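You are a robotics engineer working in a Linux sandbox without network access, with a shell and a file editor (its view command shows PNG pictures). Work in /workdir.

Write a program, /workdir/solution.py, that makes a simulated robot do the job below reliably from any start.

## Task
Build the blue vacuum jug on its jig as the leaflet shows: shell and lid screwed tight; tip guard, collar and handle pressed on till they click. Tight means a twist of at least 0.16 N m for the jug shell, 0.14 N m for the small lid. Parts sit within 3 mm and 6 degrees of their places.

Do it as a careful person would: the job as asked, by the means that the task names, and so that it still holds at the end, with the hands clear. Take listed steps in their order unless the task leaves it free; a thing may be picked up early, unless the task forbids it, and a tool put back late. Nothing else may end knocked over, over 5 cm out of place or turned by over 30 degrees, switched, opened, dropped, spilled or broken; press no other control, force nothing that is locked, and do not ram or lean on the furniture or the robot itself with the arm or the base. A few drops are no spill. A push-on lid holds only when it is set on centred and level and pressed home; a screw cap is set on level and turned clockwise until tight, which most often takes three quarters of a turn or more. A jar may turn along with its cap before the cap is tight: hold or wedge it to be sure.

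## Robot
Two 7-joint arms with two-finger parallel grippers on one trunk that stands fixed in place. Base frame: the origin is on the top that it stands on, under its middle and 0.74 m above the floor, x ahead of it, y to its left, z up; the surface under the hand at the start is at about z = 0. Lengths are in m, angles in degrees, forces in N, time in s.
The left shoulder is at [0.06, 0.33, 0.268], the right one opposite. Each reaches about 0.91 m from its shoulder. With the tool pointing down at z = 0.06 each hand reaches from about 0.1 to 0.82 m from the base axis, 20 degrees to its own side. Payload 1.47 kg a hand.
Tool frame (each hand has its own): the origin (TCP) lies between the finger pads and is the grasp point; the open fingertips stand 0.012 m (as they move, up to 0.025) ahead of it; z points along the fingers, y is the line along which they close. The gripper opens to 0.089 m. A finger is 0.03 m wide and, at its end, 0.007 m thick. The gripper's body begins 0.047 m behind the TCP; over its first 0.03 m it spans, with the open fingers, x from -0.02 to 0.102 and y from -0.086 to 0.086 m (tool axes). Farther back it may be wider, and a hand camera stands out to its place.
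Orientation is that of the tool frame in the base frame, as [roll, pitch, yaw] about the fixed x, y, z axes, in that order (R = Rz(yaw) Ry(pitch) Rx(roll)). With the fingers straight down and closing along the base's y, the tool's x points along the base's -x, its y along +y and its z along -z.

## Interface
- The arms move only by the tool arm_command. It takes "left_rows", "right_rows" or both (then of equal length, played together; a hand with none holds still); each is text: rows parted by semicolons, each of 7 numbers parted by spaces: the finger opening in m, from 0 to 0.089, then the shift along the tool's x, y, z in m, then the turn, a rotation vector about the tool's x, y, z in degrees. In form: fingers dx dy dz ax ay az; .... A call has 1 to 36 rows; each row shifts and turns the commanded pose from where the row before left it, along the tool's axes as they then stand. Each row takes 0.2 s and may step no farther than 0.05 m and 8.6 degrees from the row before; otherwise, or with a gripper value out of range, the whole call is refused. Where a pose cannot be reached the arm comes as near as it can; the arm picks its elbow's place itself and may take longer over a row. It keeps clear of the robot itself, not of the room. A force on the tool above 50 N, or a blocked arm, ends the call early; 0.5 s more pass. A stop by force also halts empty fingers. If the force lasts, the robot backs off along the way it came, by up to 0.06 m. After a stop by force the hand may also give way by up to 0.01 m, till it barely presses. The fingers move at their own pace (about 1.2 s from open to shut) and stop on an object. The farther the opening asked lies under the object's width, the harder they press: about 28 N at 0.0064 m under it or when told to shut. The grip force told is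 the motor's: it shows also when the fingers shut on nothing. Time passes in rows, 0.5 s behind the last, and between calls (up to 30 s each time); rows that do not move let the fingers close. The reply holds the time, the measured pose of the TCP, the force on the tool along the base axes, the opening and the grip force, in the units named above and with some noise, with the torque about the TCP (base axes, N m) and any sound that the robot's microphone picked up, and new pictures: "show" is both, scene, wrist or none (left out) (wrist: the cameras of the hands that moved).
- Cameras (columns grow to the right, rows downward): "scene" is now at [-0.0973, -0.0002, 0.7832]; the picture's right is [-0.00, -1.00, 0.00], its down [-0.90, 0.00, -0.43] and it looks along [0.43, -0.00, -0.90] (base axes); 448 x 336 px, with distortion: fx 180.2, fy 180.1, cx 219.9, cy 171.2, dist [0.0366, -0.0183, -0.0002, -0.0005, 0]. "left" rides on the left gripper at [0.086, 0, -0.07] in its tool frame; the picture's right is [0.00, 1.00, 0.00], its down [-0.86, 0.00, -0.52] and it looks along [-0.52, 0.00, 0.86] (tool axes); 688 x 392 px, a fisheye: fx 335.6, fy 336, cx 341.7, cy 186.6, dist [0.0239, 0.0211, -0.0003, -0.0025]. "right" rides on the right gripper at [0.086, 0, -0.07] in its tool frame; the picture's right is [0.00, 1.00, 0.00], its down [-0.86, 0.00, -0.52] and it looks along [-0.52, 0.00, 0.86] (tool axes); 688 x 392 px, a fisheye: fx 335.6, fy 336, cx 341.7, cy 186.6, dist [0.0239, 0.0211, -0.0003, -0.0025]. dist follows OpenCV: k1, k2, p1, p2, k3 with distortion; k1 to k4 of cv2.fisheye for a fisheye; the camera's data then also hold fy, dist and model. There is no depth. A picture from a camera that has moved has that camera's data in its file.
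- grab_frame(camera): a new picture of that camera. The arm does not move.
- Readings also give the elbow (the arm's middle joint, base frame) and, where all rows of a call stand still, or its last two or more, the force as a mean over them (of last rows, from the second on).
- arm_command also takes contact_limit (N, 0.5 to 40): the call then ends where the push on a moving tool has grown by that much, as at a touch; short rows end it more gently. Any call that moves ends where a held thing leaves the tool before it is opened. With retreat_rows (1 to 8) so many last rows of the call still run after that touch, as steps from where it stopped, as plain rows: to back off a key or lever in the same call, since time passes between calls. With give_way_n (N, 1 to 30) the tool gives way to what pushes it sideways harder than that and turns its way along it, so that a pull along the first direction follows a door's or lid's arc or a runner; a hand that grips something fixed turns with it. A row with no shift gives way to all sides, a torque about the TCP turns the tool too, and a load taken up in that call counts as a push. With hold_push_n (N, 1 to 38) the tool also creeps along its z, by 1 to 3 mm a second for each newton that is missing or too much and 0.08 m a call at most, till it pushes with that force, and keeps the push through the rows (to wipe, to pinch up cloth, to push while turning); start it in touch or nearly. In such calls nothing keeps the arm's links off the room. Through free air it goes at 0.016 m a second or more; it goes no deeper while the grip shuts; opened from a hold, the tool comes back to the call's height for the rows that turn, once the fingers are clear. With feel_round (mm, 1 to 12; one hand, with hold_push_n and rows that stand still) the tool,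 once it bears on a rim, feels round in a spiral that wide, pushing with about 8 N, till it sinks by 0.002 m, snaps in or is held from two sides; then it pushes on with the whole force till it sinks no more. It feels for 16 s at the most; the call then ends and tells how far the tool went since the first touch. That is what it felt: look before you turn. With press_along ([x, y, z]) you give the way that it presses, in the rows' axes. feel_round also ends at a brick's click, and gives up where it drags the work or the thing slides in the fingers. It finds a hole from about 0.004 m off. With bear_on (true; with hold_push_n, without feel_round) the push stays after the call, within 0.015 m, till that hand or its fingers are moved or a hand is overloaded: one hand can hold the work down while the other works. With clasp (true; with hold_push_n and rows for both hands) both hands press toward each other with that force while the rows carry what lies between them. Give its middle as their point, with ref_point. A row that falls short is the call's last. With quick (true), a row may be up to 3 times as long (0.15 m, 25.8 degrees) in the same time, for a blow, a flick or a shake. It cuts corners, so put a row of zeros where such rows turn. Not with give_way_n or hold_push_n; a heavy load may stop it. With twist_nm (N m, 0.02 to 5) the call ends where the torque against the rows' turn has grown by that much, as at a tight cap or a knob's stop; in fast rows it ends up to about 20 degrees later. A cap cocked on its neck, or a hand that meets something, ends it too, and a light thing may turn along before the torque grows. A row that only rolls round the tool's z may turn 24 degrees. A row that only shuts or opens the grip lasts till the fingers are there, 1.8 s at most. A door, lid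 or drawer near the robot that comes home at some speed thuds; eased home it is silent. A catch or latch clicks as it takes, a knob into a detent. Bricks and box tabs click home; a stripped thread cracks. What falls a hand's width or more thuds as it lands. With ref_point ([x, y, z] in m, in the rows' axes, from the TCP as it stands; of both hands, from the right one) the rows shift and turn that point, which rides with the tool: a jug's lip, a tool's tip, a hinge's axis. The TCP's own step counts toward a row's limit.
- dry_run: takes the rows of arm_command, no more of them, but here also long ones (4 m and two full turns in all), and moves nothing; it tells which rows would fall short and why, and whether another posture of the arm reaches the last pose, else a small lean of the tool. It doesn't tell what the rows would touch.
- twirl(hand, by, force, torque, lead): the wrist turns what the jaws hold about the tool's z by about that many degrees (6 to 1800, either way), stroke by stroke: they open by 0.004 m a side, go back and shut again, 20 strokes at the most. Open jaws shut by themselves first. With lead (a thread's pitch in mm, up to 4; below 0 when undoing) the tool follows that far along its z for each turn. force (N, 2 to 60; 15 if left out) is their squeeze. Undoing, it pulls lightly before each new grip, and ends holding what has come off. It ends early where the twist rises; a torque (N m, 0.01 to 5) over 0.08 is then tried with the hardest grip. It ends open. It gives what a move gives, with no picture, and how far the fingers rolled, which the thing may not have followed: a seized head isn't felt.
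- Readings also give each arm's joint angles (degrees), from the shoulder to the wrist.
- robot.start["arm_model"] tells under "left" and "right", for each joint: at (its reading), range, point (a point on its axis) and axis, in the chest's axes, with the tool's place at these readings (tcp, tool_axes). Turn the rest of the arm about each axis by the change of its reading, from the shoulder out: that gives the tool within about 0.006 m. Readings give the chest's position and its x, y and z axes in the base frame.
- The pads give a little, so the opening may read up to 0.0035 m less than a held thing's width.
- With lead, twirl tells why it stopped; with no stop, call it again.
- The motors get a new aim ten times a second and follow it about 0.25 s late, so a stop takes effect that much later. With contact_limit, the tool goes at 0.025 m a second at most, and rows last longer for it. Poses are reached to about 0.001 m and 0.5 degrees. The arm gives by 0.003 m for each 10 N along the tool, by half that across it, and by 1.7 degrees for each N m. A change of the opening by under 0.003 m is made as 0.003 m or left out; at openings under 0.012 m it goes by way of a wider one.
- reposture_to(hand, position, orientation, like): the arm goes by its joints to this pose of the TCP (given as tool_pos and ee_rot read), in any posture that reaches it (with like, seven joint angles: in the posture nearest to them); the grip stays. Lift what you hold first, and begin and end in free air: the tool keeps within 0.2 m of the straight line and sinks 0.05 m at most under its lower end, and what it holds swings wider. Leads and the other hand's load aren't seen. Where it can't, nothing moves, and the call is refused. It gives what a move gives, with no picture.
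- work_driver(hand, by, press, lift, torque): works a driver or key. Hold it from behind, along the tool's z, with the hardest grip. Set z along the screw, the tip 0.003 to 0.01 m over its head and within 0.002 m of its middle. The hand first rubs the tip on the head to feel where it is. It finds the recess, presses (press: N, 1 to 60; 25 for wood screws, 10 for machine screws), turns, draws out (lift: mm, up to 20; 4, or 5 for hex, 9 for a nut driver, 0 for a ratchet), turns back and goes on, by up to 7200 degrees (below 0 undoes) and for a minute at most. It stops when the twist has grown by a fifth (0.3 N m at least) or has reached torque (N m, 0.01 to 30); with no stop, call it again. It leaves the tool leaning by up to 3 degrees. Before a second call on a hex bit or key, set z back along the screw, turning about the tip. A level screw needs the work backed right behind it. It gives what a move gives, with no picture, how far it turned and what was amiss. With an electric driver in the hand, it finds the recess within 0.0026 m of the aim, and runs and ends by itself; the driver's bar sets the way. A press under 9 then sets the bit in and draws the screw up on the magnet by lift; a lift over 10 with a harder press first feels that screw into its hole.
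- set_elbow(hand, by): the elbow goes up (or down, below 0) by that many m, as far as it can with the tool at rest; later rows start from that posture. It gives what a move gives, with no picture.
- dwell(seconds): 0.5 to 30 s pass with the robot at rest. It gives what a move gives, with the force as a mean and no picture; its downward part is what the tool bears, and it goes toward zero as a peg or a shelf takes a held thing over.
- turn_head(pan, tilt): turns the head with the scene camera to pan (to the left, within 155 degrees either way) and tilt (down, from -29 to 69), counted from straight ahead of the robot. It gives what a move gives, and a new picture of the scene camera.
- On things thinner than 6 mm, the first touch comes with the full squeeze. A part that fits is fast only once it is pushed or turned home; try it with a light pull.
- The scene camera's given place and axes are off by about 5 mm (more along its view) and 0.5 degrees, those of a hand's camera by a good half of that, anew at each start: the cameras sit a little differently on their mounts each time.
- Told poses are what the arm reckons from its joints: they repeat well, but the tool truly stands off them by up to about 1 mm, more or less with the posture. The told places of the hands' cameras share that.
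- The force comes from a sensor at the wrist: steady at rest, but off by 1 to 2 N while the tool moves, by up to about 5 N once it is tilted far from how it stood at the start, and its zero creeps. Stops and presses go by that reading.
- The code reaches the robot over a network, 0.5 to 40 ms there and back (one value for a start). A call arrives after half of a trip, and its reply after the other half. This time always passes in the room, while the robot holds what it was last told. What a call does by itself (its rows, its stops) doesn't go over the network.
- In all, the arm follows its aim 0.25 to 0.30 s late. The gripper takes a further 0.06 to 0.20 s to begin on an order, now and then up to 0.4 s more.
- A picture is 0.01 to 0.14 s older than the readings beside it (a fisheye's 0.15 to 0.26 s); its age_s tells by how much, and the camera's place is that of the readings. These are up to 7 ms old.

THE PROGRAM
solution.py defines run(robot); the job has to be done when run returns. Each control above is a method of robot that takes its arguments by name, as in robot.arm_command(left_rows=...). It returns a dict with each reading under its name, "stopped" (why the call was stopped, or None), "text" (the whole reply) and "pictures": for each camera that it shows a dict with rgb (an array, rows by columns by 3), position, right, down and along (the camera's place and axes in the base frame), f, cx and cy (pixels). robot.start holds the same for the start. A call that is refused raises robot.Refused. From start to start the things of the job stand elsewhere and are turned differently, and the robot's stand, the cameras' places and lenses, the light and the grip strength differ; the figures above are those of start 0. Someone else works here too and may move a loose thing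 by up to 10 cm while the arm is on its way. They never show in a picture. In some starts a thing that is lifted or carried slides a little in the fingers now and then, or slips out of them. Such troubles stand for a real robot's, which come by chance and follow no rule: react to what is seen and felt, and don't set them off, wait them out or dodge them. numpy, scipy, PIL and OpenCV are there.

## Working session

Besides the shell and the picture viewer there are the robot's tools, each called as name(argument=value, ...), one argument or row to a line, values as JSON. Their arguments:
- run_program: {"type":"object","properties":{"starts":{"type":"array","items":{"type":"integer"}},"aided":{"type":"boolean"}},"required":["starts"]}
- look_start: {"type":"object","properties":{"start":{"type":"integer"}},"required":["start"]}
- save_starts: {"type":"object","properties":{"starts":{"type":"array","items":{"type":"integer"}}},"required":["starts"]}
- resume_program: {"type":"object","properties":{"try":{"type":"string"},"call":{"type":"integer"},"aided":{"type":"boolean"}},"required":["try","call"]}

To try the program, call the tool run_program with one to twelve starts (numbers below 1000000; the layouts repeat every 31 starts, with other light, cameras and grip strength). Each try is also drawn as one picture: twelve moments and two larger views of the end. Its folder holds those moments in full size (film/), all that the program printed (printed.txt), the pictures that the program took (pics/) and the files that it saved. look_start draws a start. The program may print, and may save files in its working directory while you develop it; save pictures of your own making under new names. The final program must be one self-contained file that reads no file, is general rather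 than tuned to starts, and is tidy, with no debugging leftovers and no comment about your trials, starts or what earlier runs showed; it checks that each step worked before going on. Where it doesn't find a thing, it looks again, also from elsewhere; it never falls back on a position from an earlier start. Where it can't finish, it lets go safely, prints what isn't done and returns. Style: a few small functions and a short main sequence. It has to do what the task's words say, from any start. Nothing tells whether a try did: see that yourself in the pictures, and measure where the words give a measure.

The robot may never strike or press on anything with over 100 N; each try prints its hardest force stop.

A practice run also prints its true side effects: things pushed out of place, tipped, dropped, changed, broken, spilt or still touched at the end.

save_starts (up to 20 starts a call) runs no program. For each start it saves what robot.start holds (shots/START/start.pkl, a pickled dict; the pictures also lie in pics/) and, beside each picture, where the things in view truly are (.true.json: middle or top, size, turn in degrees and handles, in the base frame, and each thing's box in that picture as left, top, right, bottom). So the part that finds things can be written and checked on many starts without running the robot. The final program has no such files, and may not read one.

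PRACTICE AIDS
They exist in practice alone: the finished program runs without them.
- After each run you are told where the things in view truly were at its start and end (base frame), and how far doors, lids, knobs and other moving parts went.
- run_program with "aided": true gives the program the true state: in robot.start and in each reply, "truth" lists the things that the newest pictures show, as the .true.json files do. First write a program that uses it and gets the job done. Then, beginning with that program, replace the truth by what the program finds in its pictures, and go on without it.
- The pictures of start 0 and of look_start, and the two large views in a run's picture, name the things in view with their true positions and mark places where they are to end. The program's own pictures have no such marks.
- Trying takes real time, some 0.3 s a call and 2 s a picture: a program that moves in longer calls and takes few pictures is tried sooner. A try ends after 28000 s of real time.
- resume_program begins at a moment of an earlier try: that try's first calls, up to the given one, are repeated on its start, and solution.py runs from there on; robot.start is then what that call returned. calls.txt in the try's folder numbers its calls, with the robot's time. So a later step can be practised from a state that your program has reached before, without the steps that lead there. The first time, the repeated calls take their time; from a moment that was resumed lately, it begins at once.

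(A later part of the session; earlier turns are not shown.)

```bash
cd /workdir && ls && cat build.sh && wc -l src/*.py dev/harness.py && cat src/1_geometry.py src/2_parts.py
```

```text
build.sh
dev
m1.png
m2.png
pics
runs
shots
solution.py
src
start0
tab.py
tab2.py
cat /workdir/src/*.py > /workdir/dev/jug.py
  181 src/1_geometry.py
  101 src/2_parts.py
  250 src/3_vision.py
  277 src/4_arms.py
  121 src/5_cell.py
  204 src/6_steps.py
  193 src/7_work.py
   86 dev/harness.py
 1413 total
import itertools
import math
from dataclasses import dataclass, field
from functools import cached_property

import cv2
import numpy as np
from scipy.interpolate import PchipInterpolator
from scipy.sparse.csgraph import dijkstra
from scipy.spatial.transform import Rotation

MM = 0.001
UP = np.array([0.0, 0.0, 1.0])
OPEN = 0.089
BENCH = np.array([(-0.04, 0.68), (-0.72, 0.84)])


class Trouble(Exception):
    """A step did not work out; the message says what was seen or felt."""


# ---------------------------------------------------------------- geometry

def turn(axis, degrees):
    return Rotation.from_euler(axis, degrees, degrees=True).as_matrix()


def tool_down(yaw, lean=0.0):
    """Fingers down, camera toward `yaw`; with `lean` the fingers point away from the camera's side."""
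    return turn("z", yaw) @ turn("y", lean) @ np.diag([1.0, -1.0, -1.0])


def heading(vector):
    return math.degrees(math.atan2(vector[1], vector[0]))


def wrap(degrees):
    return (degrees + 180.0) % 360.0 - 180.0


def norm(vectors):
    vectors = np.asarray(vectors, float)
    return np.sqrt(np.einsum("...i,...i", vectors, vectors))


@dataclass
class Pose:
    p: np.ndarray = (0, 0, 0)
    R: np.ndarray = field(default_factory=lambda: np.eye(3))

    def __post_init__(self):
        self.p = np.array(self.p, float)

    def __matmul__(self, other):
        return Pose(self.p + self.R @ other.p, self.R @ other.R)

    def inverse(self):
        return Pose(-self.R.T @ self.p, self.R.T)

    def apply(self, points):
        return np.asarray(points) @ self.R.T + self.p

    def shifted(self, by):
        return Pose(self.p + by, self.R)

    def backed(self, by):
        return self.shifted(-by * self.R[:, 2])

    def spun(self, degrees, about):
        """Turned about the vertical through the point `about`."""
        spin = turn("z", degrees)
        return Pose(about + spin @ (self.p - about), spin @ self.R)

    @property
    def yaw(self):
        return heading(self.R[:, 0])

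    @property
    def angle(self):
        return math.degrees(Rotation.from_matrix(self.R).magnitude())

    @property
    def tilt(self):
        return math.degrees(math.acos(np.clip(self.R[2, 2], -1, 1)))


def cylinder(pose, radius, low, high):
    """Distance function of a cylinder along the z axis of `pose`."""
    def distance(points):
        local = (points - pose.p) @ pose.R
        side = np.hypot(local[..., 0], local[..., 1]) - radius
        end = np.maximum(low - local[..., 2], local[..., 2] - high)
        return np.where((side > 0) & (end > 0), np.hypot(side, end), np.maximum(side, end))
    return distance


def polyhedron(pose, faces):
    """Distance function of the solid behind faces given as (normal x, y, z, offset)."""
    faces = np.array(faces, float)
    return lambda points: ((points - pose.p) @ pose.R @ faces[:, :3].T - faces[:, 3]).max(-1)


def nudged(pose, by):
    """The pose shifted (m) and turned (degrees) about its own origin, along and about the outer axes."""
    return Pose(pose.p + by[:3], Rotation.from_rotvec(by[3:], degrees=True).as_matrix() @ pose.R)


def circle(radius, height, count):
    angles = np.arange(count) * 2 * math.pi / count
    return np.column_stack([radius * np.cos(angles), radius * np.sin(angles), np.full(count, height)])


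class Shape:
    """A body turned from a section of (radius, height) corners, with blocks added, and the edges that it shows:
    round rims (radius, height) and lines through points. All are given in mm."""

    CELL, MARGIN = 0.25 * MM, 0.09

    def __init__(self, section=(), rims=(), blocks=(), lines=()):
        self.section = np.array(section, float).reshape(-1, 2) * MM
        self.blocks = np.array(blocks, float).reshape(-1, 3, 2) * MM
        strokes = [(np.array(a) * MM, np.array(b) * MM) for line in lines for a, b in zip(line, line[1:])]
        self.marks = [(a + t * (b - a), (b - a) / norm(b - a)) for a, b in strokes for t in self.steps(a, b)]
        self.marks += [(p * MM, np.cross(UP, p) / r) for r, z in rims for p in circle(r, z, int(12 + 2 * r))]
        self.hulls = [np.array(list(itertools.product(*block))) for block in self.blocks]
        self.hulls += [np.array([p for p, _ in self.marks])] if self.marks else []
        self.radius = max([*self.section[:, 0], *norm(np.vstack(self.hulls)[:, :2])])
        self.height = np.vstack(self.hulls)[:, 2].max()
        if len(self.section):
            self.hulls.append(np.vstack([circle(r, z, 24) for r, z in self.section]))
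            cells = np.round((self.section + [0, self.MARGIN]) / self.CELL).astype(np.int32)
            solid = cv2.fillPoly(np.zeros((cells.max(0) + int(self.MARGIN / self.CELL))[::-1], np.uint8), [cells], 1)
            outer, inner = (cv2.distanceTransform(m, cv2.DIST_L2, cv2.DIST_MASK_PRECISE) for m in (1 - solid, solid))
            self.table = (outer - inner) * self.CELL

    @staticmethod
    def steps(a, b):
        count = int(np.clip(norm(b - a) / 0.0025, 1, 30))
        return (np.arange(count) + 0.5) / count

    def distance(self, points):
        """Signed distance of points given in the body's own frame."""
        least = np.full(points.shape[:-1], np.inf)
        if len(self.section):
            cell = np.stack([points[..., 2] + self.MARGIN, norm(points[..., :2])], -1) / self.CELL
            inside = np.clip(cell + 0.5, 0, np.array(self.table.shape) - 1).astype(int)
            least = self.table[inside[..., 0], inside[..., 1]] + np.maximum(0, norm(cell - inside) - 1) * self.CELL
        for block in self.blocks:
            beyond = np.maximum(block[:, 0] - points, points - block[:, 1])
            least = np.minimum(least, norm(np.maximum(beyond, 0)) + np.minimum(beyond.max(-1), 0))
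        return least

    def at(self, pose):
        return lambda points: self.distance((points - pose.p) @ pose.R)

    def edges(self, eye):
        """Points and directions of the edges and of the outline as seen from `eye` (own frame)."""
        found = list(self.marks)
        for (r, z), side in zip(self.section, np.roll(self.section, -1, 0) - self.section):
            for t in self.steps(0, side) if side[1] > 0.3 * norm(side) and r > 0 else []:
                radius, height = r + t * side[0], z + t * side[1]
                cosine = (radius + side[0] / side[1] * (eye[2] - height)) / max(norm(eye[:2]), 1e-6)
                for sign in (-1, 1) if abs(cosine) < 1 else ():
                    angle = math.atan2(eye[1], eye[0]) + sign * math.acos(cosine)
                    out = np.array([math.cos(angle), math.sin(angle), 0])
                    found.append((radius * out + height * UP, (side[0] * out + side[1] * UP) / norm(side)))
        return np.array(found).transpose(1, 0, 2)


def hidden(points, eye, solids):
    """Which points have one of the solids between them and the eye."""
    blocked, lengths = np.zeros(len(points), bool), norm(eye - points)
    for solid in solids:
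        rays, along = np.arange(len(points)), np.full(len(points), 1.2 * MM)
        while len(rays):
            gaps = solid(points[rays] + (eye - points[rays]) * (along / lengths[rays])[:, None])
            blocked[rays[gaps < -0.5 * MM]] = True
            along = along + np.maximum(gaps, 0.3 * MM + 0.02 * along)
            going = ~blocked[rays] & (along < lengths[rays] - 0.02)
            rays, along = rays[going], along[going]
    return blocked


# ---------------------------------------------------------------- the things on the bench

def smooth(*corners):
    """A rounded run of a section through the given (radius, height) corners."""
    radii, heights = np.array(corners, float).T
    steps = np.linspace(heights[0], heights[-1], int((heights[-1] - heights[0]) / 2))
    return list(zip(PchipInterpolator(heights, radii)(steps), steps))


def tube(inner, outer, height):
    section = [(inner, 0), (outer, 0), (outer, height), (inner, height)]
    return Shape(section, rims=section[1:])


def oblong(x0, x1, half, z):
    return [(x1, -half, z), (x0, -half, z), (x0, half, z), (x1, half, z), (x1, -half, z)]


def lying(height, tilt):
    return Pose([0, 0, height * MM], turn("y", tilt))


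@dataclass(eq=False)
class Thing:
    """What a thing looks like. A tint is the log colour from above less the bench's, as brightness, blue and green;
    `sheen` widens it. `tumbled` lists other ways to rest than upright, each with its tint. `plain` is the least share
    of its edges that a picture of it shows."""
    name: str
    shape: Shape
    tint: tuple
    sheen: float = 1.0
    tumbled: tuple = ()
    headings: range = range(1)
    plain: float = 0.55

    def middle(self, pose):
        return pose.apply(self.shape.height / 2 * UP)

    def solid(self, pose):
        if self is LEAFLET:
            return polyhedron(pose, [(-0.866, 0, 0.5, 0.004), (1, 0, 0, 0.2), (0, 1, 0, 0.217), (0, -1, 0, 0.217),
                                     (0, 0, 1, 0.27)])
        return self.shape.at(pose)


ANY_WAY = range(0, 360, 5)
LEAFLET = Thing("leaflet", Shape(
    lines=[[(153, -210, 265), (0, -210, 0), (0, 210, 0), (153, 210, 265)]]), (0.3, 0.2, 0.03), sheen=2,
    headings=range(-12, 13, 4))
JIG = Thing("jig", Shape(
    blocks=[[(-60, 60), (-60, 60), (0, 12)], [(-12, 12), (-82, 82), (0, 3)]],
    lines=[oblong(-60, 60, 60, 12)] + [[(y, x, z) for x, y, z in oblong(s * 82.3, s * 62, 12, 3)[:4]]
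                                       for s in (-1, 1)]),
    (0.62, 0.39, 0.02), headings=range(-40, 41, 5))
CUP = Thing("cup", Shape(
    [(7, 0), (40.7, 0), (40.7, 33), (36.5, 33), (36.5, 12), (7, 12)],
    rims=[(40.7, 0), (40.7, 33), (36.5, 33)]), (-0.57, 0.44, 0), sheen=2, plain=0.5)
STAND = Thing("handle stand", Shape(
    blocks=[[(-37, 37), (-20, 20), (0, 4)], [(9.5, 23.4), (-7.8, 7.8), (0, 103)]],
    lines=[oblong(-36.8, 36.8, 20, 4)] + [[(x, y, 10), (x, y, 103)] for x in (9.5, 23.4) for y in (-7.8, 7.8)]),
    (-0.38, 0.36, -0.01), sheen=1.5, headings=ANY_WAY)
CAP = Thing("base cap", Shape(
    [(0, 0), (44, 0), (44, 12), (39.5, 12), (39.5, 20), (37.2, 20), (37.2, 10), (0, 10)],
    rims=[(44, 12), (39.5, 20.1), (37.2, 20.1), (37.2, 10.3)]), (0.29, 0.47, -0.05))
GUARD = Thing("tip guard", tube(4.8, 7.45, 11.1), (-0.36, -0.39, -0.28), sheen=3, plain=0.3)
CUSHION = Thing("cushion", tube(7.9, 18.1, 11.7), (-0.49, 0.35, -0.01))
LINER = Thing("liner", Shape(
    [(0, 0), (3.5, 0), (3.5, 8), *smooth((29, 8), (33.5, 12), (34.8, 20), (34.8, 68), (31.8, 86), (26.2, 100),
                                         (19.2, 111)), (19.2, 135.8), (15.3, 135.8), (15.3, 100), (0, 100)],
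    rims=[(19.2, 135.8), (15.3, 135.8)]),
    (-0.45, 0.54, -0.11), sheen=1.5, plain=0.4, tumbled=((lying(26.5, 75.2), (0.12, 0.41, -0.04)),))
GASKET = Thing("gasket", tube(14.6, 22.2, 11), (0.07, 0.22, 0))
SHELL = Thing("shell", Shape(
    [(42, 0), *smooth((44, 0), (44.2, 30), (43.4, 60), (41.2, 85), (36.8, 104), (30.3, 120.7)),
     (25.2, 120.7), (25.2, 136.4), (22.5, 136.4), (22.5, 117), (33, 104), (40, 60)],
    rims=[(44, 0), (30.3, 120.7), (25.2, 136.4), (22.5, 136.4)]),
    (-0.31, 0.77, 0.02), sheen=2, tumbled=((lying(47.7, 93.6), (0.52, 0.69, 0.04)),))
RING = Thing("trim ring", Shape(
    [(26.3, 0), (31, 0), (31, 4.3), (26.3, 4.3)], rims=[(26.3, 4.3), (31, 4.3)]), (0.14, 0.07, -0.01))
COLLAR = Thing("collar", Shape(
    [(26, 0), (30.6, 0), (29.7, 8), (29.7, 35), (22.5, 35), (22.5, 14), (15.5, 14), (15.5, 11), (26, 11)],
    rims=[(30.6, 0.2), (29.7, 35), (22.5, 35)],
    blocks=[[(-44, -28), (-7.8, 7.8), (12, 25)], [(20, 38), (-7, 7), (27, 36)]],
    lines=[[(25.4, -15.5, 35), (43.9, 0, 35.6), (25.4, 15.5, 35)], oblong(-44, -30, 7.9, 25.1)[:4],
           oblong(-40.7, -32.5, 4.1, 25.1)]), (-0.14, 0.38, -0.05), headings=ANY_WAY)
HANDLE = Thing("handle", Shape(
    blocks=[[(-16, 27), (-6.5, 6.5), (104, 114)], [(-26, -19), (-6.5, 6.5), (15, 106)],
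            [(16, 23.5), (-4, 4), (94, 104)]],
    lines=[[(27.3, y, 110.8), (-7.8, y, 110.8), (-19.5, y, 105.9), (-24.4, y, 94.2), (-24.4, y, 16)]
           for y in (-7.45, 7.45)] + [[(x, -6, z), (x, 6, z)] for x, z in ((27.3, 114.1), (-26.3, 16))]),
    (-0.38, 0.36, -0.01), headings=ANY_WAY)
STRAINER = Thing("strainer", Shape(
    [(0, 0), (13, 0), (14, 40), (21.2, 40), (21.2, 42), (12.5, 42), (12, 2), (0, 2)],
    rims=[(13, 0), (21.2, 42), (12.5, 42)]), (-0.3, -0.4, 0.17), sheen=4)
LID = Thing("lid", Shape(
    [(0, 0), (21, 0), (21, 13), (30.1, 13), (30.1, 25), (0, 25)], rims=[(30.1, 14.5), (30.1, 25.1)],
    blocks=[[(-44, 3), (-7, 7), (25, 27)], [(-44, -30), (-7, 7), (27, 31)]],
    lines=[[(-40, -7, 31.3), (3.7, -7, 27), (3.7, 7, 27), (-40, 7, 31.3)], [(-44.3, -3, 31.3), (-44.3, 3, 31.3)]]),
    (0.67, 0.57, 0.02), headings=ANY_WAY)
```

```bash
cd /workdir && cat src/3_vision.py
```

```text
# ---------------------------------------------------------------- seeing

TINT_AXES = np.array([[1 / 3, -1, -0.5], [1 / 3, 0, 1], [1 / 3, 1, -0.5]])


def sample(image, pixels):
    if not pixels.size:
        return np.zeros(pixels.shape[:-1] + image.shape[2:])
    grid = pixels.astype(np.float32).reshape(-1, pixels.shape[-2], 2)
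    return cv2.remap(image, grid, None, cv2.INTER_LINEAR).reshape(pixels.shape[:-1] + image.shape[2:])


def square(reach, step):
    """Level shifts that fill a square."""
    steps = np.arange(-math.ceil(reach / step), math.ceil(reach / step) + 1) * step
    return np.array(list(itertools.product(steps, steps, [0])))


def bench_grid(spans, level, cell):
    x, y = (np.arange(low, high, cell) for low, high in spans)
    return np.stack(np.broadcast_arrays(x[:, None], y, level), -1)


def edge_field(tone, floor):
    """Per pixel: the edge's direction as a doubled-angle vector of length 0 to 1, and its contrast."""
    smooth = cv2.GaussianBlur(tone, (0, 0), 0.7)
    gx, gy = cv2.Sobel(smooth, -1, 1, 0) / 8, cv2.Sobel(smooth, -1, 0, 1) / 8
    power = (gx * gx + gy * gy).sum(2)
    scale = power + max(floor ** 2, 6 * np.median(power[power > 0]))
    return np.dstack([(gx * gx - gy * gy).sum(2) / scale, 2 * (gx * gy).sum(2) / scale, np.sqrt(power)])


def adjust(misfit, count):
    """Robust least squares for `count` unknowns, each in units of its expected spread around zero."""
    x = np.zeros(count)
    for scale in (20, 5, 2, 1, 0.5, 0.5, 0.5):
        errors = misfit(x)
        J = np.array([misfit(x + 0.01 * step) - errors for step in np.eye(count)]) / 0.01
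        weighted = J / (1 + (errors / scale) ** 2)
        x -= np.linalg.solve(weighted @ J.T + np.eye(count), weighted @ errors + x)
    return x


class View:
    """A hand camera's picture, with the camera's pose and the solids that are in its way."""

    def __init__(self, picture, mount, blinds):
        axes = np.array([picture[name] for name in ("right", "down", "along")]).T
        self.told = Pose(picture["position"], Rotation.from_matrix(axes).as_matrix())
        self.pose, self.blinds = self.told @ mount, blinds
        self.focal, self.middle = np.array([picture["f"], picture["fy"]]), np.array([picture["cx"], picture["cy"]])
        self.lens = [*picture["dist"][::-1], 1]
        self.tone = np.log(picture["rgb"].astype(np.float32) + 15)
        self.field = edge_field(self.tone, 0.025)
        self.free = np.pad(np.ones(np.array(self.tone.shape[:2]) - 8, np.float32), 4)

    def project(self, points, camera=None):
        local = (points - (camera or self.pose).p) @ (camera or self.pose).R
        off = norm(local[..., :2]) + 1e-9
        angle = np.arctan2(off, local[..., 2])
        return local[..., :2] * (angle * np.polyval(self.lens, angle ** 2) / off)[..., None] * self.focal + self.middle

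    def covers(self, pixels):
        return sample(self.free, pixels) > 0.5

    def claim(self, shape, pose):
        """Leave the pixels of a known thing out of all later searches."""
        for hull in shape.hulls:
            corners = cv2.convexHull(np.clip(self.project(pose.apply(hull)), -1e4, 1e4).round().astype(np.int32))
            cv2.fillConvexPoly(self.free, corners, 0)
            cv2.polylines(self.free, [corners], True, 0, 2)

    def trace(self, points, directions):
        """The pixels of edge points, and the edges' normals in the picture."""
        pixels = self.project(points)
        along = self.project(points + MM * directions) - pixels
        return pixels, along[..., ::-1] * [1, -1] / norm(along)[..., None]

    def outline(self, shape, pose):
        """Points and directions of the shape's edges that this picture should show, and what share of all they are."""
        points, directions = shape.edges(pose.inverse().apply(self.pose.p))
        points, directions = pose.apply(points), directions @ pose.R.T
        facing = ~hidden(points, self.pose.p, [shape.at(pose)])
        shown = facing & self.covers(self.project(points)) & ~hidden(points, self.pose.p, self.blinds)
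        return points[shown], directions[shown], shown.sum() / max(facing.sum(), 1)

    def evidence(self, pixels, normals):
        """How clearly an edge with the given normal runs through each pixel (-1 to 1), and its contrast."""
        field_here = sample(self.field, pixels)
        nx, ny = normals[..., 0], normals[..., 1]
        return field_here[..., 0] * (nx * nx - ny * ny) + field_here[..., 1] * 2 * nx * ny, field_here[..., 2]

    def match(self, pixels, normals, reach):
        """For each pixel, how far along its normal the nearest edge lies (nan beyond `reach`)."""
        offsets = np.arange(-reach - 0.5, reach + 0.6, 0.5)
        clear, contrast = self.evidence(pixels[:, None] + offsets[:, None] * normals[:, None], normals[:, None])
        before, here, after = contrast[:, :-2], contrast[:, 1:-1], contrast[:, 2:]
        peak = (here > before) & (here >= after) & (clear[:, 1:-1] > 0.3)
        exact = offsets[1:-1] + 0.25 * (before - after) / np.minimum(before - 2 * here + after, -1e-9)
        nearest = np.where(peak, abs(exact), np.inf).argmin(1)
        return np.where(peak.any(1), exact[np.arange(len(pixels)), nearest], np.nan)

    def misfit(self, shape, pose, reach):
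        """A function that tells how far the edges seen lie from the shape's, for another pose of it or the camera."""
        points, directions, _ = self.outline(shape, pose)
        pixels, normals = self.trace(points, directions)
        seen = pixels + self.match(pixels, normals, reach)[:, None] * normals
        points, normals, seen = (a[np.isfinite(seen[:, 0])] for a in (pose.inverse().apply(points), normals, seen))
        return lambda other, camera=None: ((self.project(other.apply(points), camera) - seen) * normals).sum(1)

    def agreement(self, shape, pose, sight=0.25):
        """The share of the shape's edges that the picture shows in place; nan if under `sight` of them are in view."""
        points, directions, shown = self.outline(shape, pose)
        return (abs(self.match(*self.trace(points, directions), 1.5)) < 1).mean() if shown > sight else math.nan

    def slide(self, shape, poses, shifts):
        """The one of the poses, moved by the one of the shifts, that lays the shape's edges best on the picture's."""
        best, found = -math.inf, poses[0]
        for pose in poses:
            points, directions, _ = self.outline(shape, pose)
            if len(points):
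                scores = self.evidence(*self.trace(points + shifts[:, None], directions))[0].mean(1)
                if scores.max() > best:
                    best, found = scores.max(), pose.shifted(shifts[scores.argmax()])
        return found

    def fit(self, shape, pose, play, frame=None):
        """Fit the pose to the nearest edges; `play` is how far it may shift along and turn about the frame's axes."""
        frame = frame or Pose(pose.p)
        local = frame.inverse() @ pose

        def moved(x):
            return frame @ nudged(Pose([0, 0, 0]), play * x) @ local

        for reach in (3, 2, 1.5):
            misfit = self.misfit(shape, pose, reach)
            pose = moved(adjust(lambda x: misfit(moved(x)), 6))
        return pose

    def locate(self, thing, pose, reach, spins=None):
        """The pose of a thing at rest within `reach` of the given one and turned from it by about one of the spins."""
        spins = spins or (range(-9, 10, 3) if pose.tilt > 30 else thing.headings)
        pixel = norm(thing.middle(pose) - self.pose.p) / self.focal[0]
        pose = self.slide(thing.shape, [pose], square(reach, pixel))
        pose = self.slide(thing.shape, [pose.spun(s, thing.middle(pose)) for s in spins], square(5 * pixel, pixel))
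        return self.fit(thing.shape, pose, np.array([3 * MM, 3 * MM, 0, 0, 0, 3 * (len(spins) > 1)]))

    def plan(self, level, cell):
        """The picture laid onto the level plane at that height: cell centres, log colours and what is in sight."""
        coarse = bench_grid(BENCH, level, 0.012)
        shown = self.covers(self.project(coarse))
        shown[shown] = ~hidden(coarse[shown], self.pose.p, self.blinds)
        covered = np.vstack([coarse[shown], self.pose.p])[:, :2]
        places = bench_grid(np.array([covered.min(0) - 0.012, covered.max(0) + 0.012]).T, level, cell)
        pixels = self.project(places)
        clear = self.covers(pixels) & (sample(np.float32(shown), (places[..., 1::-1] - BENCH[::-1, 0]) / 0.012) > 0)
        blur = 0.4 * cell * self.focal[0] / (self.pose.p[2] - level)
        return places, sample(cv2.GaussianBlur(self.tone, (0, 0), blur), pixels), clear

    @cached_property
    def bench_tone(self):
        _, tones, clear = self.plan(0, 0.01)
        return np.median(tones[clear], 0)

    def guesses(self, thing, rest, tint):
        """(score, pose) for the places where the thing, resting that way, matches the picture in outline and tint."""
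        eye = rest.inverse().apply(3 * UP)
        points, directions = thing.shape.edges(eye)
        shown = ~hidden(points, eye, [thing.shape.distance]) & (abs(directions @ rest.R[2]) < 0.7)
        points, directions = rest.apply(points[shown]), directions[shown] @ rest.R.T
        level = np.percentile(points[:, 2], 70 - rest.tilt / 3)
        near = abs(points[:, 2] - level) < 0.012 + rest.tilt / 5000
        middle = (points[near].min(0) + points[near].max(0)) / 2 * [1, 1, 0] * (rest.tilt > 0)
        points, directions = points[near] - middle, directions[near]
        size = np.median(norm(points[:, :2]))
        headings = ANY_WAY[::2] if rest.tilt else [0] if len(thing.shape.section) else thing.headings
        cell = max(0.0015, size / (12 if len(headings) > 1 else 20))
        places, tones, clear = self.plan(level, cell)
        edges = cv2.split(edge_field(tones, 0.04) * clear[..., None])
        half = int(norm(points[:, :2]).max() / cell) + 2
        spins, maps = [turn("z", degrees) for degrees in headings], []
        for spin in spins:
            dx, dy = spin[:2] @ directions.T
            kernels = np.zeros((2 * half + 1, 2 * half + 1, 2), np.float32)
            np.add.at(kernels, tuple(np.round(spin[:2] @ points.T / cell).astype(int) + half),
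                      np.column_stack([dx * dx - dy * dy, -2 * dx * dy]) / len(points))
            maps.append(sum(cv2.filter2D(edges[k], -1, kernels[..., k]) for k in (0, 1)))
        tints = (cv2.GaussianBlur(tones, (0, 0), 0.5 * size / cell) - self.bench_tone) @ TINT_AXES
        unlike = np.maximum(0, abs(tints - tint) - np.array([0.3, 0.06, 0.03]) * thing.sheen) @ [0.5, 2, 4]
        scores, found = np.max(maps, 0) - unlike, []
        for _ in range(3):
            best = np.unravel_index(scores.argmax(), scores.shape)
            spin = spins[np.argmax([m[best] for m in maps])]
            found.append((scores[best], Pose(places[best] * [1, 1, 0] - spin @ middle, spin) @ rest))
            scores[norm(places - places[best]) < 0.025] = -1
        return found


def confirm(thing, pose, views):
    """How well the views, two at least, agree on a thing near that pose, and its pose in the best of them."""
    poses = [view.locate(thing, pose, 0.010) for view in views]
    shares = np.array([view.agreement(thing.shape, seen) for view, seen in zip(views, poses)])
    weights = np.isfinite(shares) / norm([view.pose.p - pose.p for view in views]) ** 3
    if np.count_nonzero(weights) < 2:
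        return 0, pose
    return np.nansum(shares * weights) / weights.sum(), poses[np.nanargmax(shares * weights)]


def find(thing, views, hints=()):
    """The pose of a thing on the bench if the views agree on it, else None. `hints` are poses worth a try."""
    guesses = [(score, pose, view) for view in views for rest, tint in ((Pose([0, 0, 0]), thing.tint), *thing.tumbled)
               for score, pose in view.guesses(thing, rest, tint) if score > 0.35]
    guesses = sorted(guesses, key=lambda guess: -guess[0])[:8] + [(0.6, h, view) for h in hints for view in views]
    best, found = 0, None
    DEBUG.clear()
    for score, pose, view in guesses:
        if score / 2 + 1 < best or (found and norm(pose.p - found.p) < 0.008):
            continue
        pose = view.locate(thing, pose, 0.004 + thing.shape.radius / 6)
        if view.agreement(thing.shape, pose) > thing.plain:
            share, pose = confirm(thing, pose, views)
            DEBUG.append((score, share, pose, view))
            if share > thing.plain and score / 2 + share > best:
                best, found = score / 2 + share, pose
    return found
DEBUG=[]


def calibrate(views, jig):
    """The camera's offset on its mount and the jig's pose, from one hand's views of the jig."""
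    def state(x):
        return (nudged(Pose([0, 0, 0]), x[:6] * [3 * MM, 3 * MM, 5 * MM, 0.3, 0.3, 0.3]),
                nudged(jig, x[6:] * [5 * MM, 5 * MM, 0.5 * MM, 0.1, 0.1, 1]))

    def errors(x):
        mount, pose = state(x)
        return np.concatenate([misfit(pose, view.told @ mount) for misfit, view in zip(misfits, views)])

    loose = np.array([3 * MM, 3 * MM, 6 * MM, 0.5, 0.5, 1])
    misfits = [view.misfit(JIG.shape, view.fit(JIG.shape, view.locate(JIG, jig, 0.014, range(-3, 4)), loose), 1.5) for view in views]
    for reach in (3, 2, 1.5):
        mount, pose = state(adjust(errors, 12))
        for view in views:
            view.pose = view.told @ mount
        misfits = [view.misfit(JIG.shape, pose, reach) for view in views]
    if not np.nanmedian([view.agreement(JIG.shape, pose) for view in views]) > 0.4:
        raise Trouble("the pictures of the jig do not agree with each other")
    return mount, Pose(pose.p * [1, 1, 0], turn("z", pose.yaw))
```

```bash
cd /workdir && cat src/4_arms.py src/5_cell.py
```

```text
# ---------------------------------------------------------------- arms

CAMERA = Pose([0.086, 0, -0.07], turn("y", -31) @ turn("z", 90))
PADS = 18
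POSTURES = np.array([[-0.7 * swing, -10, swing, 130, 0, 55, 0] for swing in (0, -30, 30, -60, 60)], float)


def finger_reach(opening):
    """How far the fingertips stand ahead of the TCP; the jaws swing on 55 mm links."""
    return math.sqrt(0.055 ** 2 - (opening / 2 - 0.009) ** 2) - 0.030


def hand_balls(opening):
    """Balls (x, y, z, radius; tool frame) that cover the hand, those of the pads first."""
    tip, half = finger_reach(opening), opening / 2
    balls = [(x, s * (half + r), tip - back, r) for s in (-1, 1) for x in (-0.011, 0, 0.011)
             for back, r in ((0.004, 0.004), (0.016, 0.006), (0.030, 0.007))]
    for s in (-1, 1):
        balls += [(0, s * (half + 0.014), tip - 0.047, 0.014), (0, s * (half + 0.030), tip - 0.070, 0.013)]
        balls += [(x, s * 0.042, -0.059, 0.013) for x in (-0.015, 0.015)]
        balls += [(0, s * 0.022, z, 0.034) for z in (-0.080, -0.120)]
    balls += [(-0.04, 0, -0.098, 0.026), (0.055, 0, -0.105, 0.015), (0.088, 0, -0.080, 0.024)]
    balls += [(0, 0, z, 0.046) for z in (-0.170, -0.215, -0.255)]
    return np.array(balls)


def hand_shape(opening):
    """The fingers and the hand's body, as far as they stand in the camera's way."""
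    tip, half = finger_reach(opening) / MM, opening / 2 / MM
    finger = [(16, half + 0.5, half + 9, tip - 45, tip + 1), (13, half + 4, half + 18, tip - 60, tip - 7),
              (17, max(half - 14, 0), half + 42, -75, tip - 42), (36, 0, 57, -150, -45)]
    return Shape(blocks=[[(-x, x), sorted((s * inner, s * outer)), (back, front)]
                         for x, inner, outer, back, front in finger for s in (-1, 1)])


@dataclass
class Load:
    """A part in the hand, how it is held, and its pose in the tool frame."""
    part: Thing
    hold: "Hold"
    pose: Pose

    @property
    def balls(self):
        points = np.vstack(self.part.shape.hulls)
        points = self.pose.apply(points[np.linspace(0, len(points) - 1, 60).astype(int)])
        return np.column_stack([points, np.full(len(points), 2 * MM)])


class Chain:
    """Kinematics of one arm, for many postures at a time (joint angles in degrees)."""

    def __init__(self, model, chest):
        self.zero, self.range = np.array(model["at"]), np.array(model["range"])
        self.points = np.array(model["point"] + [model["tcp"]]) + chest
        self.axes = np.array(model["axis"]) / norm(model["axis"])[:, None]
        self.tool = np.array(model["tool_axes"]).T

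    def forward(self, q):
        """Tool places and axes, and the joints' places and axes."""
        R, p = np.tile(np.eye(3), (len(q), 1, 1)), np.tile(self.points[0], (len(q), 1))
        places, axes = [], []
        for i, angle in enumerate(np.radians(q - self.zero).T[..., None, None]):
            places.append(p)
            axes.append(R @ self.axes[i])
            cross = np.cross(np.eye(3), self.axes[i])
            R = R @ (np.eye(3) + np.sin(angle) * cross + (1 - np.cos(angle)) * (cross @ cross))
            p = p + R @ (self.points[i + 1] - self.points[i])
        return p, R @ self.tool, np.stack(places, 1), np.stack(axes, 1)

    def solve(self, poses, seeds, steps=25):
        """Postures near the seeds that reach the poses, and which of them do. Joint 3 stays as seeded."""
        goal_p, goal_R = np.array([g.p for g in poses]), np.array([g.R for g in poses])
        q = np.array(seeds, float)
        for _ in range(steps):
            p, R, places, axes = self.forward(q)
            error = np.hstack([goal_p - p, 0.3 * Rotation.from_matrix(goal_R @ R.transpose(0, 2, 1)).as_rotvec()])
            J = np.concatenate([np.cross(axes, p[:, None] - places), 0.3 * axes], 2)
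            J[:, 2] = 0
            step = (J @ np.linalg.solve(J.transpose(0, 2, 1) @ J + 1e-4 * np.eye(6), error[..., None]))[..., 0]
            q += np.degrees(step) * np.minimum(1, 0.6 / (abs(step).max(1, keepdims=True) + 1e-9))
            q[:, ::2] = wrap(q[:, ::2])
        return q, (norm(error) < 0.5 * MM) & (self.slack(q) > 1)

    def slack(self, q):
        return np.minimum(q - self.range[:, 0], self.range[:, 1] - q).min(1)

    def balls(self, q, hand):
        """Centres of balls that cover hand, wrist, forearm, elbow and upper arm, and their radii."""
        p, R, places, axes = self.forward(q)
        shoulder, elbow, wrist = places[:, 1], places[:, 3], places[:, 4]
        along = np.sign(((elbow - wrist) * axes[:, 4]).sum(1, keepdims=True)) * axes[:, 4]
        links = [wrist + k * along for k in (0, 0.08, 0.16, 0.24)]
        links += [elbow + k * axes[:, 3] for k in (-0.07, 0, 0.07)]
        links += [shoulder + k * (places[:, 2] - shoulder) for k in (0.65, 0.35)]
        centres = np.concatenate([p[:, None] + hand[:, :3] @ R.transpose(0, 2, 1), np.stack(links, 1)], 1)
        return centres, np.append(hand[:, 3], [0.062] * len(links))


class Arm:
    """One arm: its readings, its camera, straight moves of the tool and planned moves by the joints."""

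    def __init__(self, cell, side):
        self.cell, self.side = cell, side
        self.chain = Chain(cell.robot.start["arm_model"][side], cell.robot.start["chest position"])
        self.shoulder = self.chain.points[0]
        self.outward = 1 if side == "left" else -1
        self.opening = OPEN
        self.mount = Pose()
        self.load = None

    def reading(self, name):
        return self.cell.readings[f"{self.side}_{name}"]

    @property
    def pose(self):
        return Pose(self.reading("tool_pos"), turn("xyz", self.reading("ee_rot")))

    @property
    def joints(self):
        return np.array(self.reading("joint angles"))

    @property
    def width(self):
        return self.reading("grip_width")

    @property
    def load_pose(self):
        return self.pose @ self.load.pose

    def follow(self, poses, **options):
        """Lead the tool through the poses, one row for each."""
        steps = [a.inverse() @ b for a, b in zip([self.pose, *poses], poses)]
        rows = [(self.opening, *step.p, *Rotation.from_matrix(step.R).as_rotvec(degrees=True)) for step in steps]
        text = "; ".join(" ".join(f"{value:.5f}" for value in row) for row in rows)
        reply = self.cell.call("arm_command", **{f"{self.side}_rows": text}, **options)
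        if reply["stopped"] and options.keys().isdisjoint({"contact_limit", "hold_push_n"}):
            raise Trouble(f"the {self.side} hand was stopped: {reply['stopped']}")
        return reply

    def wait(self, rows=1, **options):
        return self.follow([self.pose] * rows, **options)

    def fingers(self, opening):
        self.opening = float(np.clip(opening, 0, OPEN))
        self.wait(2)

    def move(self, goal, step=0.02, **options):
        """Move the tool along a straight line."""
        now = self.pose
        spin = Rotation.from_matrix(goal.R @ now.R.T).as_rotvec(degrees=True)
        count = int(np.clip(math.ceil(max(norm(goal.p - now.p) / step, norm(spin) / 6)), 1, 36))
        return self.follow([nudged(now, np.append(goal.p - now.p, spin) * (k + 1) / count) for k in range(count)],
                           **options)

    def twist(self, about, degrees, rate=6, **options):
        """Turn the tool clockwise about the vertical through a point."""
        count = math.ceil(abs(degrees) / rate)
        return self.follow([self.pose.spun(-degrees * (k + 1) / count, about) for k in range(count)], **options)

    def settle(self, goal):
        """Work off the joints' play with short corrections."""
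        for _ in range(4):
            if norm(goal.p - self.pose.p) > 0.3 * MM or (self.pose.inverse() @ goal).angle > 0.5:
                self.move(goal)

    def grasp(self, load):
        self.fingers(load.hold.width - load.hold.squeeze)
        self.load = load
        self.check_grip()

    def check_grip(self):
        hold = self.load.hold
        if not -min(0.0035, 0.8 * hold.squeeze) < self.width - hold.width < 0.003:
            raise Trouble(f"the fingers stand at {self.width / MM:.1f} mm, not at {hold.width / MM:.1f}")

    def release(self):
        opening, self.load = self.load.hold.width + 0.009, None
        self.fingers(opening)

    def look(self, blinds=()):
        picture = self.wait(show="wrist")["pictures"][self.side]
        return View(picture, self.mount, [hand_shape(self.width).at(self.pose), *blinds])

    def room(self, q, solids, opening=None, load=None):
        """For each posture, the least gap to the solids, the bench and the robot itself."""
        hand = hand_balls(self.width if opening is None else opening)
        bare = len(hand)
        hand = np.vstack([hand, (load or self.load).balls]) if load or self.load else hand
        centres, radii = self.chain.balls(q, hand)
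        gaps = np.min([solid(centres) for solid in solids], 0) - radii
        above = (centres[..., 2] - radii)[:, :bare]
        above[:, :PADS] += np.where(above[:, :PADS] > -2 * MM, 1, 0)
        column = cylinder(Pose(self.shoulder), 0.050, -0.3, 0.05)(centres[:, :len(hand) + 2]) - radii[:len(hand) + 2]
        other = self.cell.other(self)
        others, other_radii = other.chain.balls(other.joints[None], hand_balls(OPEN)[PADS:])
        between = (norm(centres[:, PADS:, None] - others[0]) - radii[PADS:, None] - other_radii).min((1, 2))
        beside = (cylinder(Pose(other.shoulder), 0.085, -0.3, 0.05)(centres) - radii).min(1)
        return np.min([gaps.min(1), above.min(1), column.min(1) - 0.005, between - 0.03, beside - 0.01], 0)

    def options(self, ways, solids, opening=None, load=None):
        """Rank the postures in which the arm can go each way (a list of tool poses) without a touch.

        Returns (cost, index of the way, posture at its first pose), the cheapest first."""
        index = np.repeat(np.arange(len(ways)), len(POSTURES))
        wrists = np.array([way[0].p - 0.25 * way[0].R[:, 2] for way in ways])[index] - self.shoulder
        q = np.tile(POSTURES, (len(ways), 1))
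        q[:, 0] -= self.outward * np.degrees(np.arctan2(wrists[:, 1], wrists[:, 0]))
        cost, first = abs(q[:, 2]) / 60, None
        for k in range(len(ways[0])):
            before = q
            q, good = self.chain.solve([ways[i][k] for i in index], q, steps=12 if k else 35)
            gap = self.room(q, solids, opening, load)
            good &= (gap > 0.002) & ((k == 0) | (abs(q - before).max(1) < 70))
            cost = cost + (np.maximum(0, 1 - gap / 0.025) ** 2 * 8 + np.maximum(0, 1 - self.chain.slack(q) / 25) * 2
                           + np.maximum(0, 1 - q[:, 3] / 60) * 4 + abs(q[:, 6]) / 200)
            first = (first if k else q)[good]
            q, cost, index = q[good], cost[good], index[good]
            if not len(q):
                return []
        return [(cost[i], index[i], first[i]) for i in np.argsort(cost)]

    def route(self, goal, solids):
        """Postures to pass on a clear way to the posture `goal`, or None."""
        ends, solids = np.array([self.joints, goal]), [*solids, lambda points: points[..., 2]]
        shifts = [(x, y, z) for z in (0.05, 0.12, 0.22)
                  for x, y in ((0, 0), (0.07, 0), (-0.07, 0), (0, 0.07), (0, -0.07))]
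        poses = [Pose(p + by, R) for p, R in zip(*self.chain.forward(ends)[:2]) for by in shifts]
        vias, good = self.chain.solve(poses, np.repeat(ends, len(shifts), 0), steps=15)
        rests = [[pan, lift - 25, 0, 115 - lift, 0, 65 + 2 * lift, ends[:, 6].mean()]
                 for pan in (0, 30, 60) for lift in (-5, 10)]
        nodes = np.vstack([ends, vias[good], rests])
        gaps = self.room(nodes, solids)
        usable = (gaps > 0.015) | (np.arange(len(nodes)) < 2)
        nodes, gaps = nodes[usable], np.minimum(0.02, gaps[usable] - 0.003)
        lengths = norm((nodes[:, None] - nodes) * [1, 1, 1, 1, 0.4, 0.6, 0.2]) + 25
        clear = set()
        while True:
            total, before = dijkstra(lengths, indices=0, return_predecessors=True)
            if total[1] > 1e4:
                return None
            path = [1]
            while path[0]:
                path.insert(0, before[path[0]])
            for a, b in set(zip(path, path[1:])) - clear:
                t = np.linspace(0, 1, 5 + int(abs(nodes[a] - nodes[b]).max() / 2))
                along = np.clip(np.minimum(t, 1 - t) * lengths[a, b] / 60 - 0.3, 0, 1)
                wanted = along * 0.02 + (1 - along) * np.where(t < 0.5, gaps[a], gaps[b])
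                if (self.room(nodes[a] + np.outer(t, nodes[b] - nodes[a]), solids) >= wanted).all():
                    clear.add((a, b))
                else:
                    lengths[a, b] = 1e5
            if clear.issuperset(zip(path, path[1:])):
                return nodes[path[1:]]

    def travel(self, goal, solids):
        """Go by the joints to the posture `goal`; tells whether it got there."""
        path = self.route(goal, solids)
        for q in [] if path is None else path:
            p, R = self.chain.forward(q[None])[:2]
            try:
                reply = self.cell.call("reposture_to", hand=self.side, position=p[0].tolist(), like=q.tolist(),
                                       orientation=Rotation.from_matrix(R[0]).as_euler("xyz", degrees=True).tolist())
            except self.cell.robot.Refused:
                return False
            if reply["stopped"]:
                raise Trouble(f"the {self.side} arm was stopped on its way: {reply['stopped']}")
        return path is not None

    def go(self, ways, skip=()):
        """Go to the first pose of the best of the ways that can be reached; returns that way, or None."""
        for _, index, q in self.options(ways, self.cell.solids(skip))[:8]:
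            if self.travel(q, self.cell.solids()):
                return ways[index]
        return None



# ---------------------------------------------------------------- the work cell

SEARCH_ORDER = [LEAFLET, JIG, SHELL, GASKET, RING, STRAINER, LID, COLLAR, CAP, CUSHION, GUARD, STAND, LINER, CUP]
OVERVIEWS = [(0.30, 0.10), (0.30, -0.10), (0.30, 0.38), (0.30, -0.34), (0.47, 0.36), (0.17, 0.12), (0.47, -0.34),
             (0.36, 0.50), (0.17, -0.14), (0.42, 0.0), (0.55, 0.44), (0.55, -0.44), (0.20, 0.48), (0.20, -0.48)]
HEAD_POLE = cylinder(Pose([-0.01, 0, 0]), 0.06, 0, 0.9)
HALF_BENCH = 0.63


class Cell:
    """The robot with its latest readings, and where the things on its bench are known to be."""

    def __init__(self, robot):
        self.robot, self.readings = robot, dict(robot.start)
        self.arms = [Arm(self, "left"), Arm(self, "right")]
        self.where = {}
        self.missing = set(SEARCH_ORDER)
        self.built = []
        self.heard = ""

    def call(self, name, **arguments):
        reply = getattr(self.robot, name)(**arguments)
        self.readings.update(reply)
        self.heard += "".join(line for line in reply["text"].splitlines() if line.startswith("heard"))
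        return reply

    def other(self, arm):
        return self.arms[arm is self.arms[0]]

    def solids(self, skip=(), where=None):
        """What an arm has to keep clear of. While things are missing, that is all the space they could fill."""
        solids = [thing.solid(pose) for thing, pose in (where or self.where).items() if thing not in skip]
        edge = HALF_BENCH + (self.where[JIG].p[1] if JIG in self.where else -0.1)
        solids += [HEAD_POLE, lambda points: edge - points[..., 1]]
        if self.missing:
            height = (LEAFLET if LEAFLET in self.missing else SHELL).shape.height + 0.01
            solids.append(lambda points: points[..., 2] - height)
        return solids

    def blinds(self, but):
        return [thing.solid(pose) for thing, pose in self.where.items() if thing is not but]

    def park(self, arm):
        rests = [Pose([x, y * arm.outward, 0.36], tool_down(0)) for x, y in ((0.33, 0.36), (0.38, 0.30))]
        if not any(norm(arm.pose.p - rest.p) < 0.01 or arm.go([[rest]]) for rest in rests):
            raise Trouble(f"the {arm.side} arm finds no way to its rest")

    def overview(self, spot):
        """A picture from above that spot, or None if no hand gets there."""
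        arm = self.arms[spot[1] < 0]
        self.park(self.other(arm))
        for lean in (-31, -15, -45):
            tools = [tool_down(yaw, lean) for yaw in (0, 180)]
            if arm.go([[Pose([*spot, 0] - R @ CAMERA.apply(0.45 * UP), R)] for R in tools]):
                return arm.look()
        return None

    def search(self, things, least=2):
        """Look from above one spot after another, the nearest to their last places first, till the things are found."""
        last = [self.where.pop(thing).p[:2] for thing in things if thing in self.where]
        self.missing |= set(things)
        views = []
        for spot in sorted(OVERVIEWS, key=lambda spot: norm(last[0] - spot) if len(last) == 1 else 0):
            view = self.overview(spot)
            if view:
                views.append(view)
                for thing in self.where:
                    self.mark(thing, [view])
            if view and len(views) >= least and self.identify(things, views):
                break
        for arm in self.arms:
            self.park(arm)
        if self.missing & set(things):
            raise Trouble("not found: " + ", ".join(thing.name for thing in things if thing in self.missing))

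    def mark(self, thing, views):
        for view in views:
            if thing is LEAFLET:
                view.blinds.append(thing.solid(self.where[thing]))
            elif thing is not CUP:
                view.claim(thing.shape, self.where[thing])

    def identify(self, things, views):
        """Enter those of the missing things that the views show; tells whether that was all of them."""
        for thing in [thing for thing in SEARCH_ORDER if thing in things and thing in self.missing]:
            under_liner = [Pose(self.where[LINER].p * [1, 1, 0])] if thing is CUP and LINER in self.where else []
            pose = find(thing, views, under_liner)
            if pose:
                self.where[thing] = pose
                self.missing.remove(thing)
                self.mark(thing, views)
        return self.missing.isdisjoint(things)

    def study_jig(self, arm, stations):
        """Pictures of the jig from the stations, each given as a heading and a height of the tool."""
        self.park(self.other(arm))
        jig, views = self.where[JIG], []
        for yaw, height in stations:
            yaw += heading(jig.p - arm.shoulder)
            for up in (0, 0.03, 0.08):
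                if arm.go([[Pose(jig.p + (height + up) * UP, tool_down(yaw + d))] for d in (0, -20, 20)]):
                    views.append(arm.look(self.blinds(JIG)))
                    break
        return views

    def get_ready(self):
        """Find all things, and find out how each hand's camera sits on its mount."""
        for arm in self.arms:
            arm.move(Pose([*arm.pose.p[:2], 0.38], arm.pose.R))
        self.search([LEAFLET, JIG])
        views = {arm: self.study_jig(arm, [(-45, 0.2), (135, 0.2)]) for arm in self.arms}
        for arm in self.arms:
            arm.mount, self.where[JIG] = calibrate(views[arm], self.where[JIG])
        self.search([thing for thing in SEARCH_ORDER if thing is not JIG], least=4)
        self.where[HANDLE] = self.where[STAND].shifted(-3.8 * MM * self.where[STAND].R[:, 0])
        for arm in self.arms:
            views[arm] += self.study_jig(arm, [(90, 0.075), (-90, 0.075)])
            arm.mount, self.where[JIG] = calibrate(views[arm], self.where[JIG])
        self.park(self.arms[1])
```

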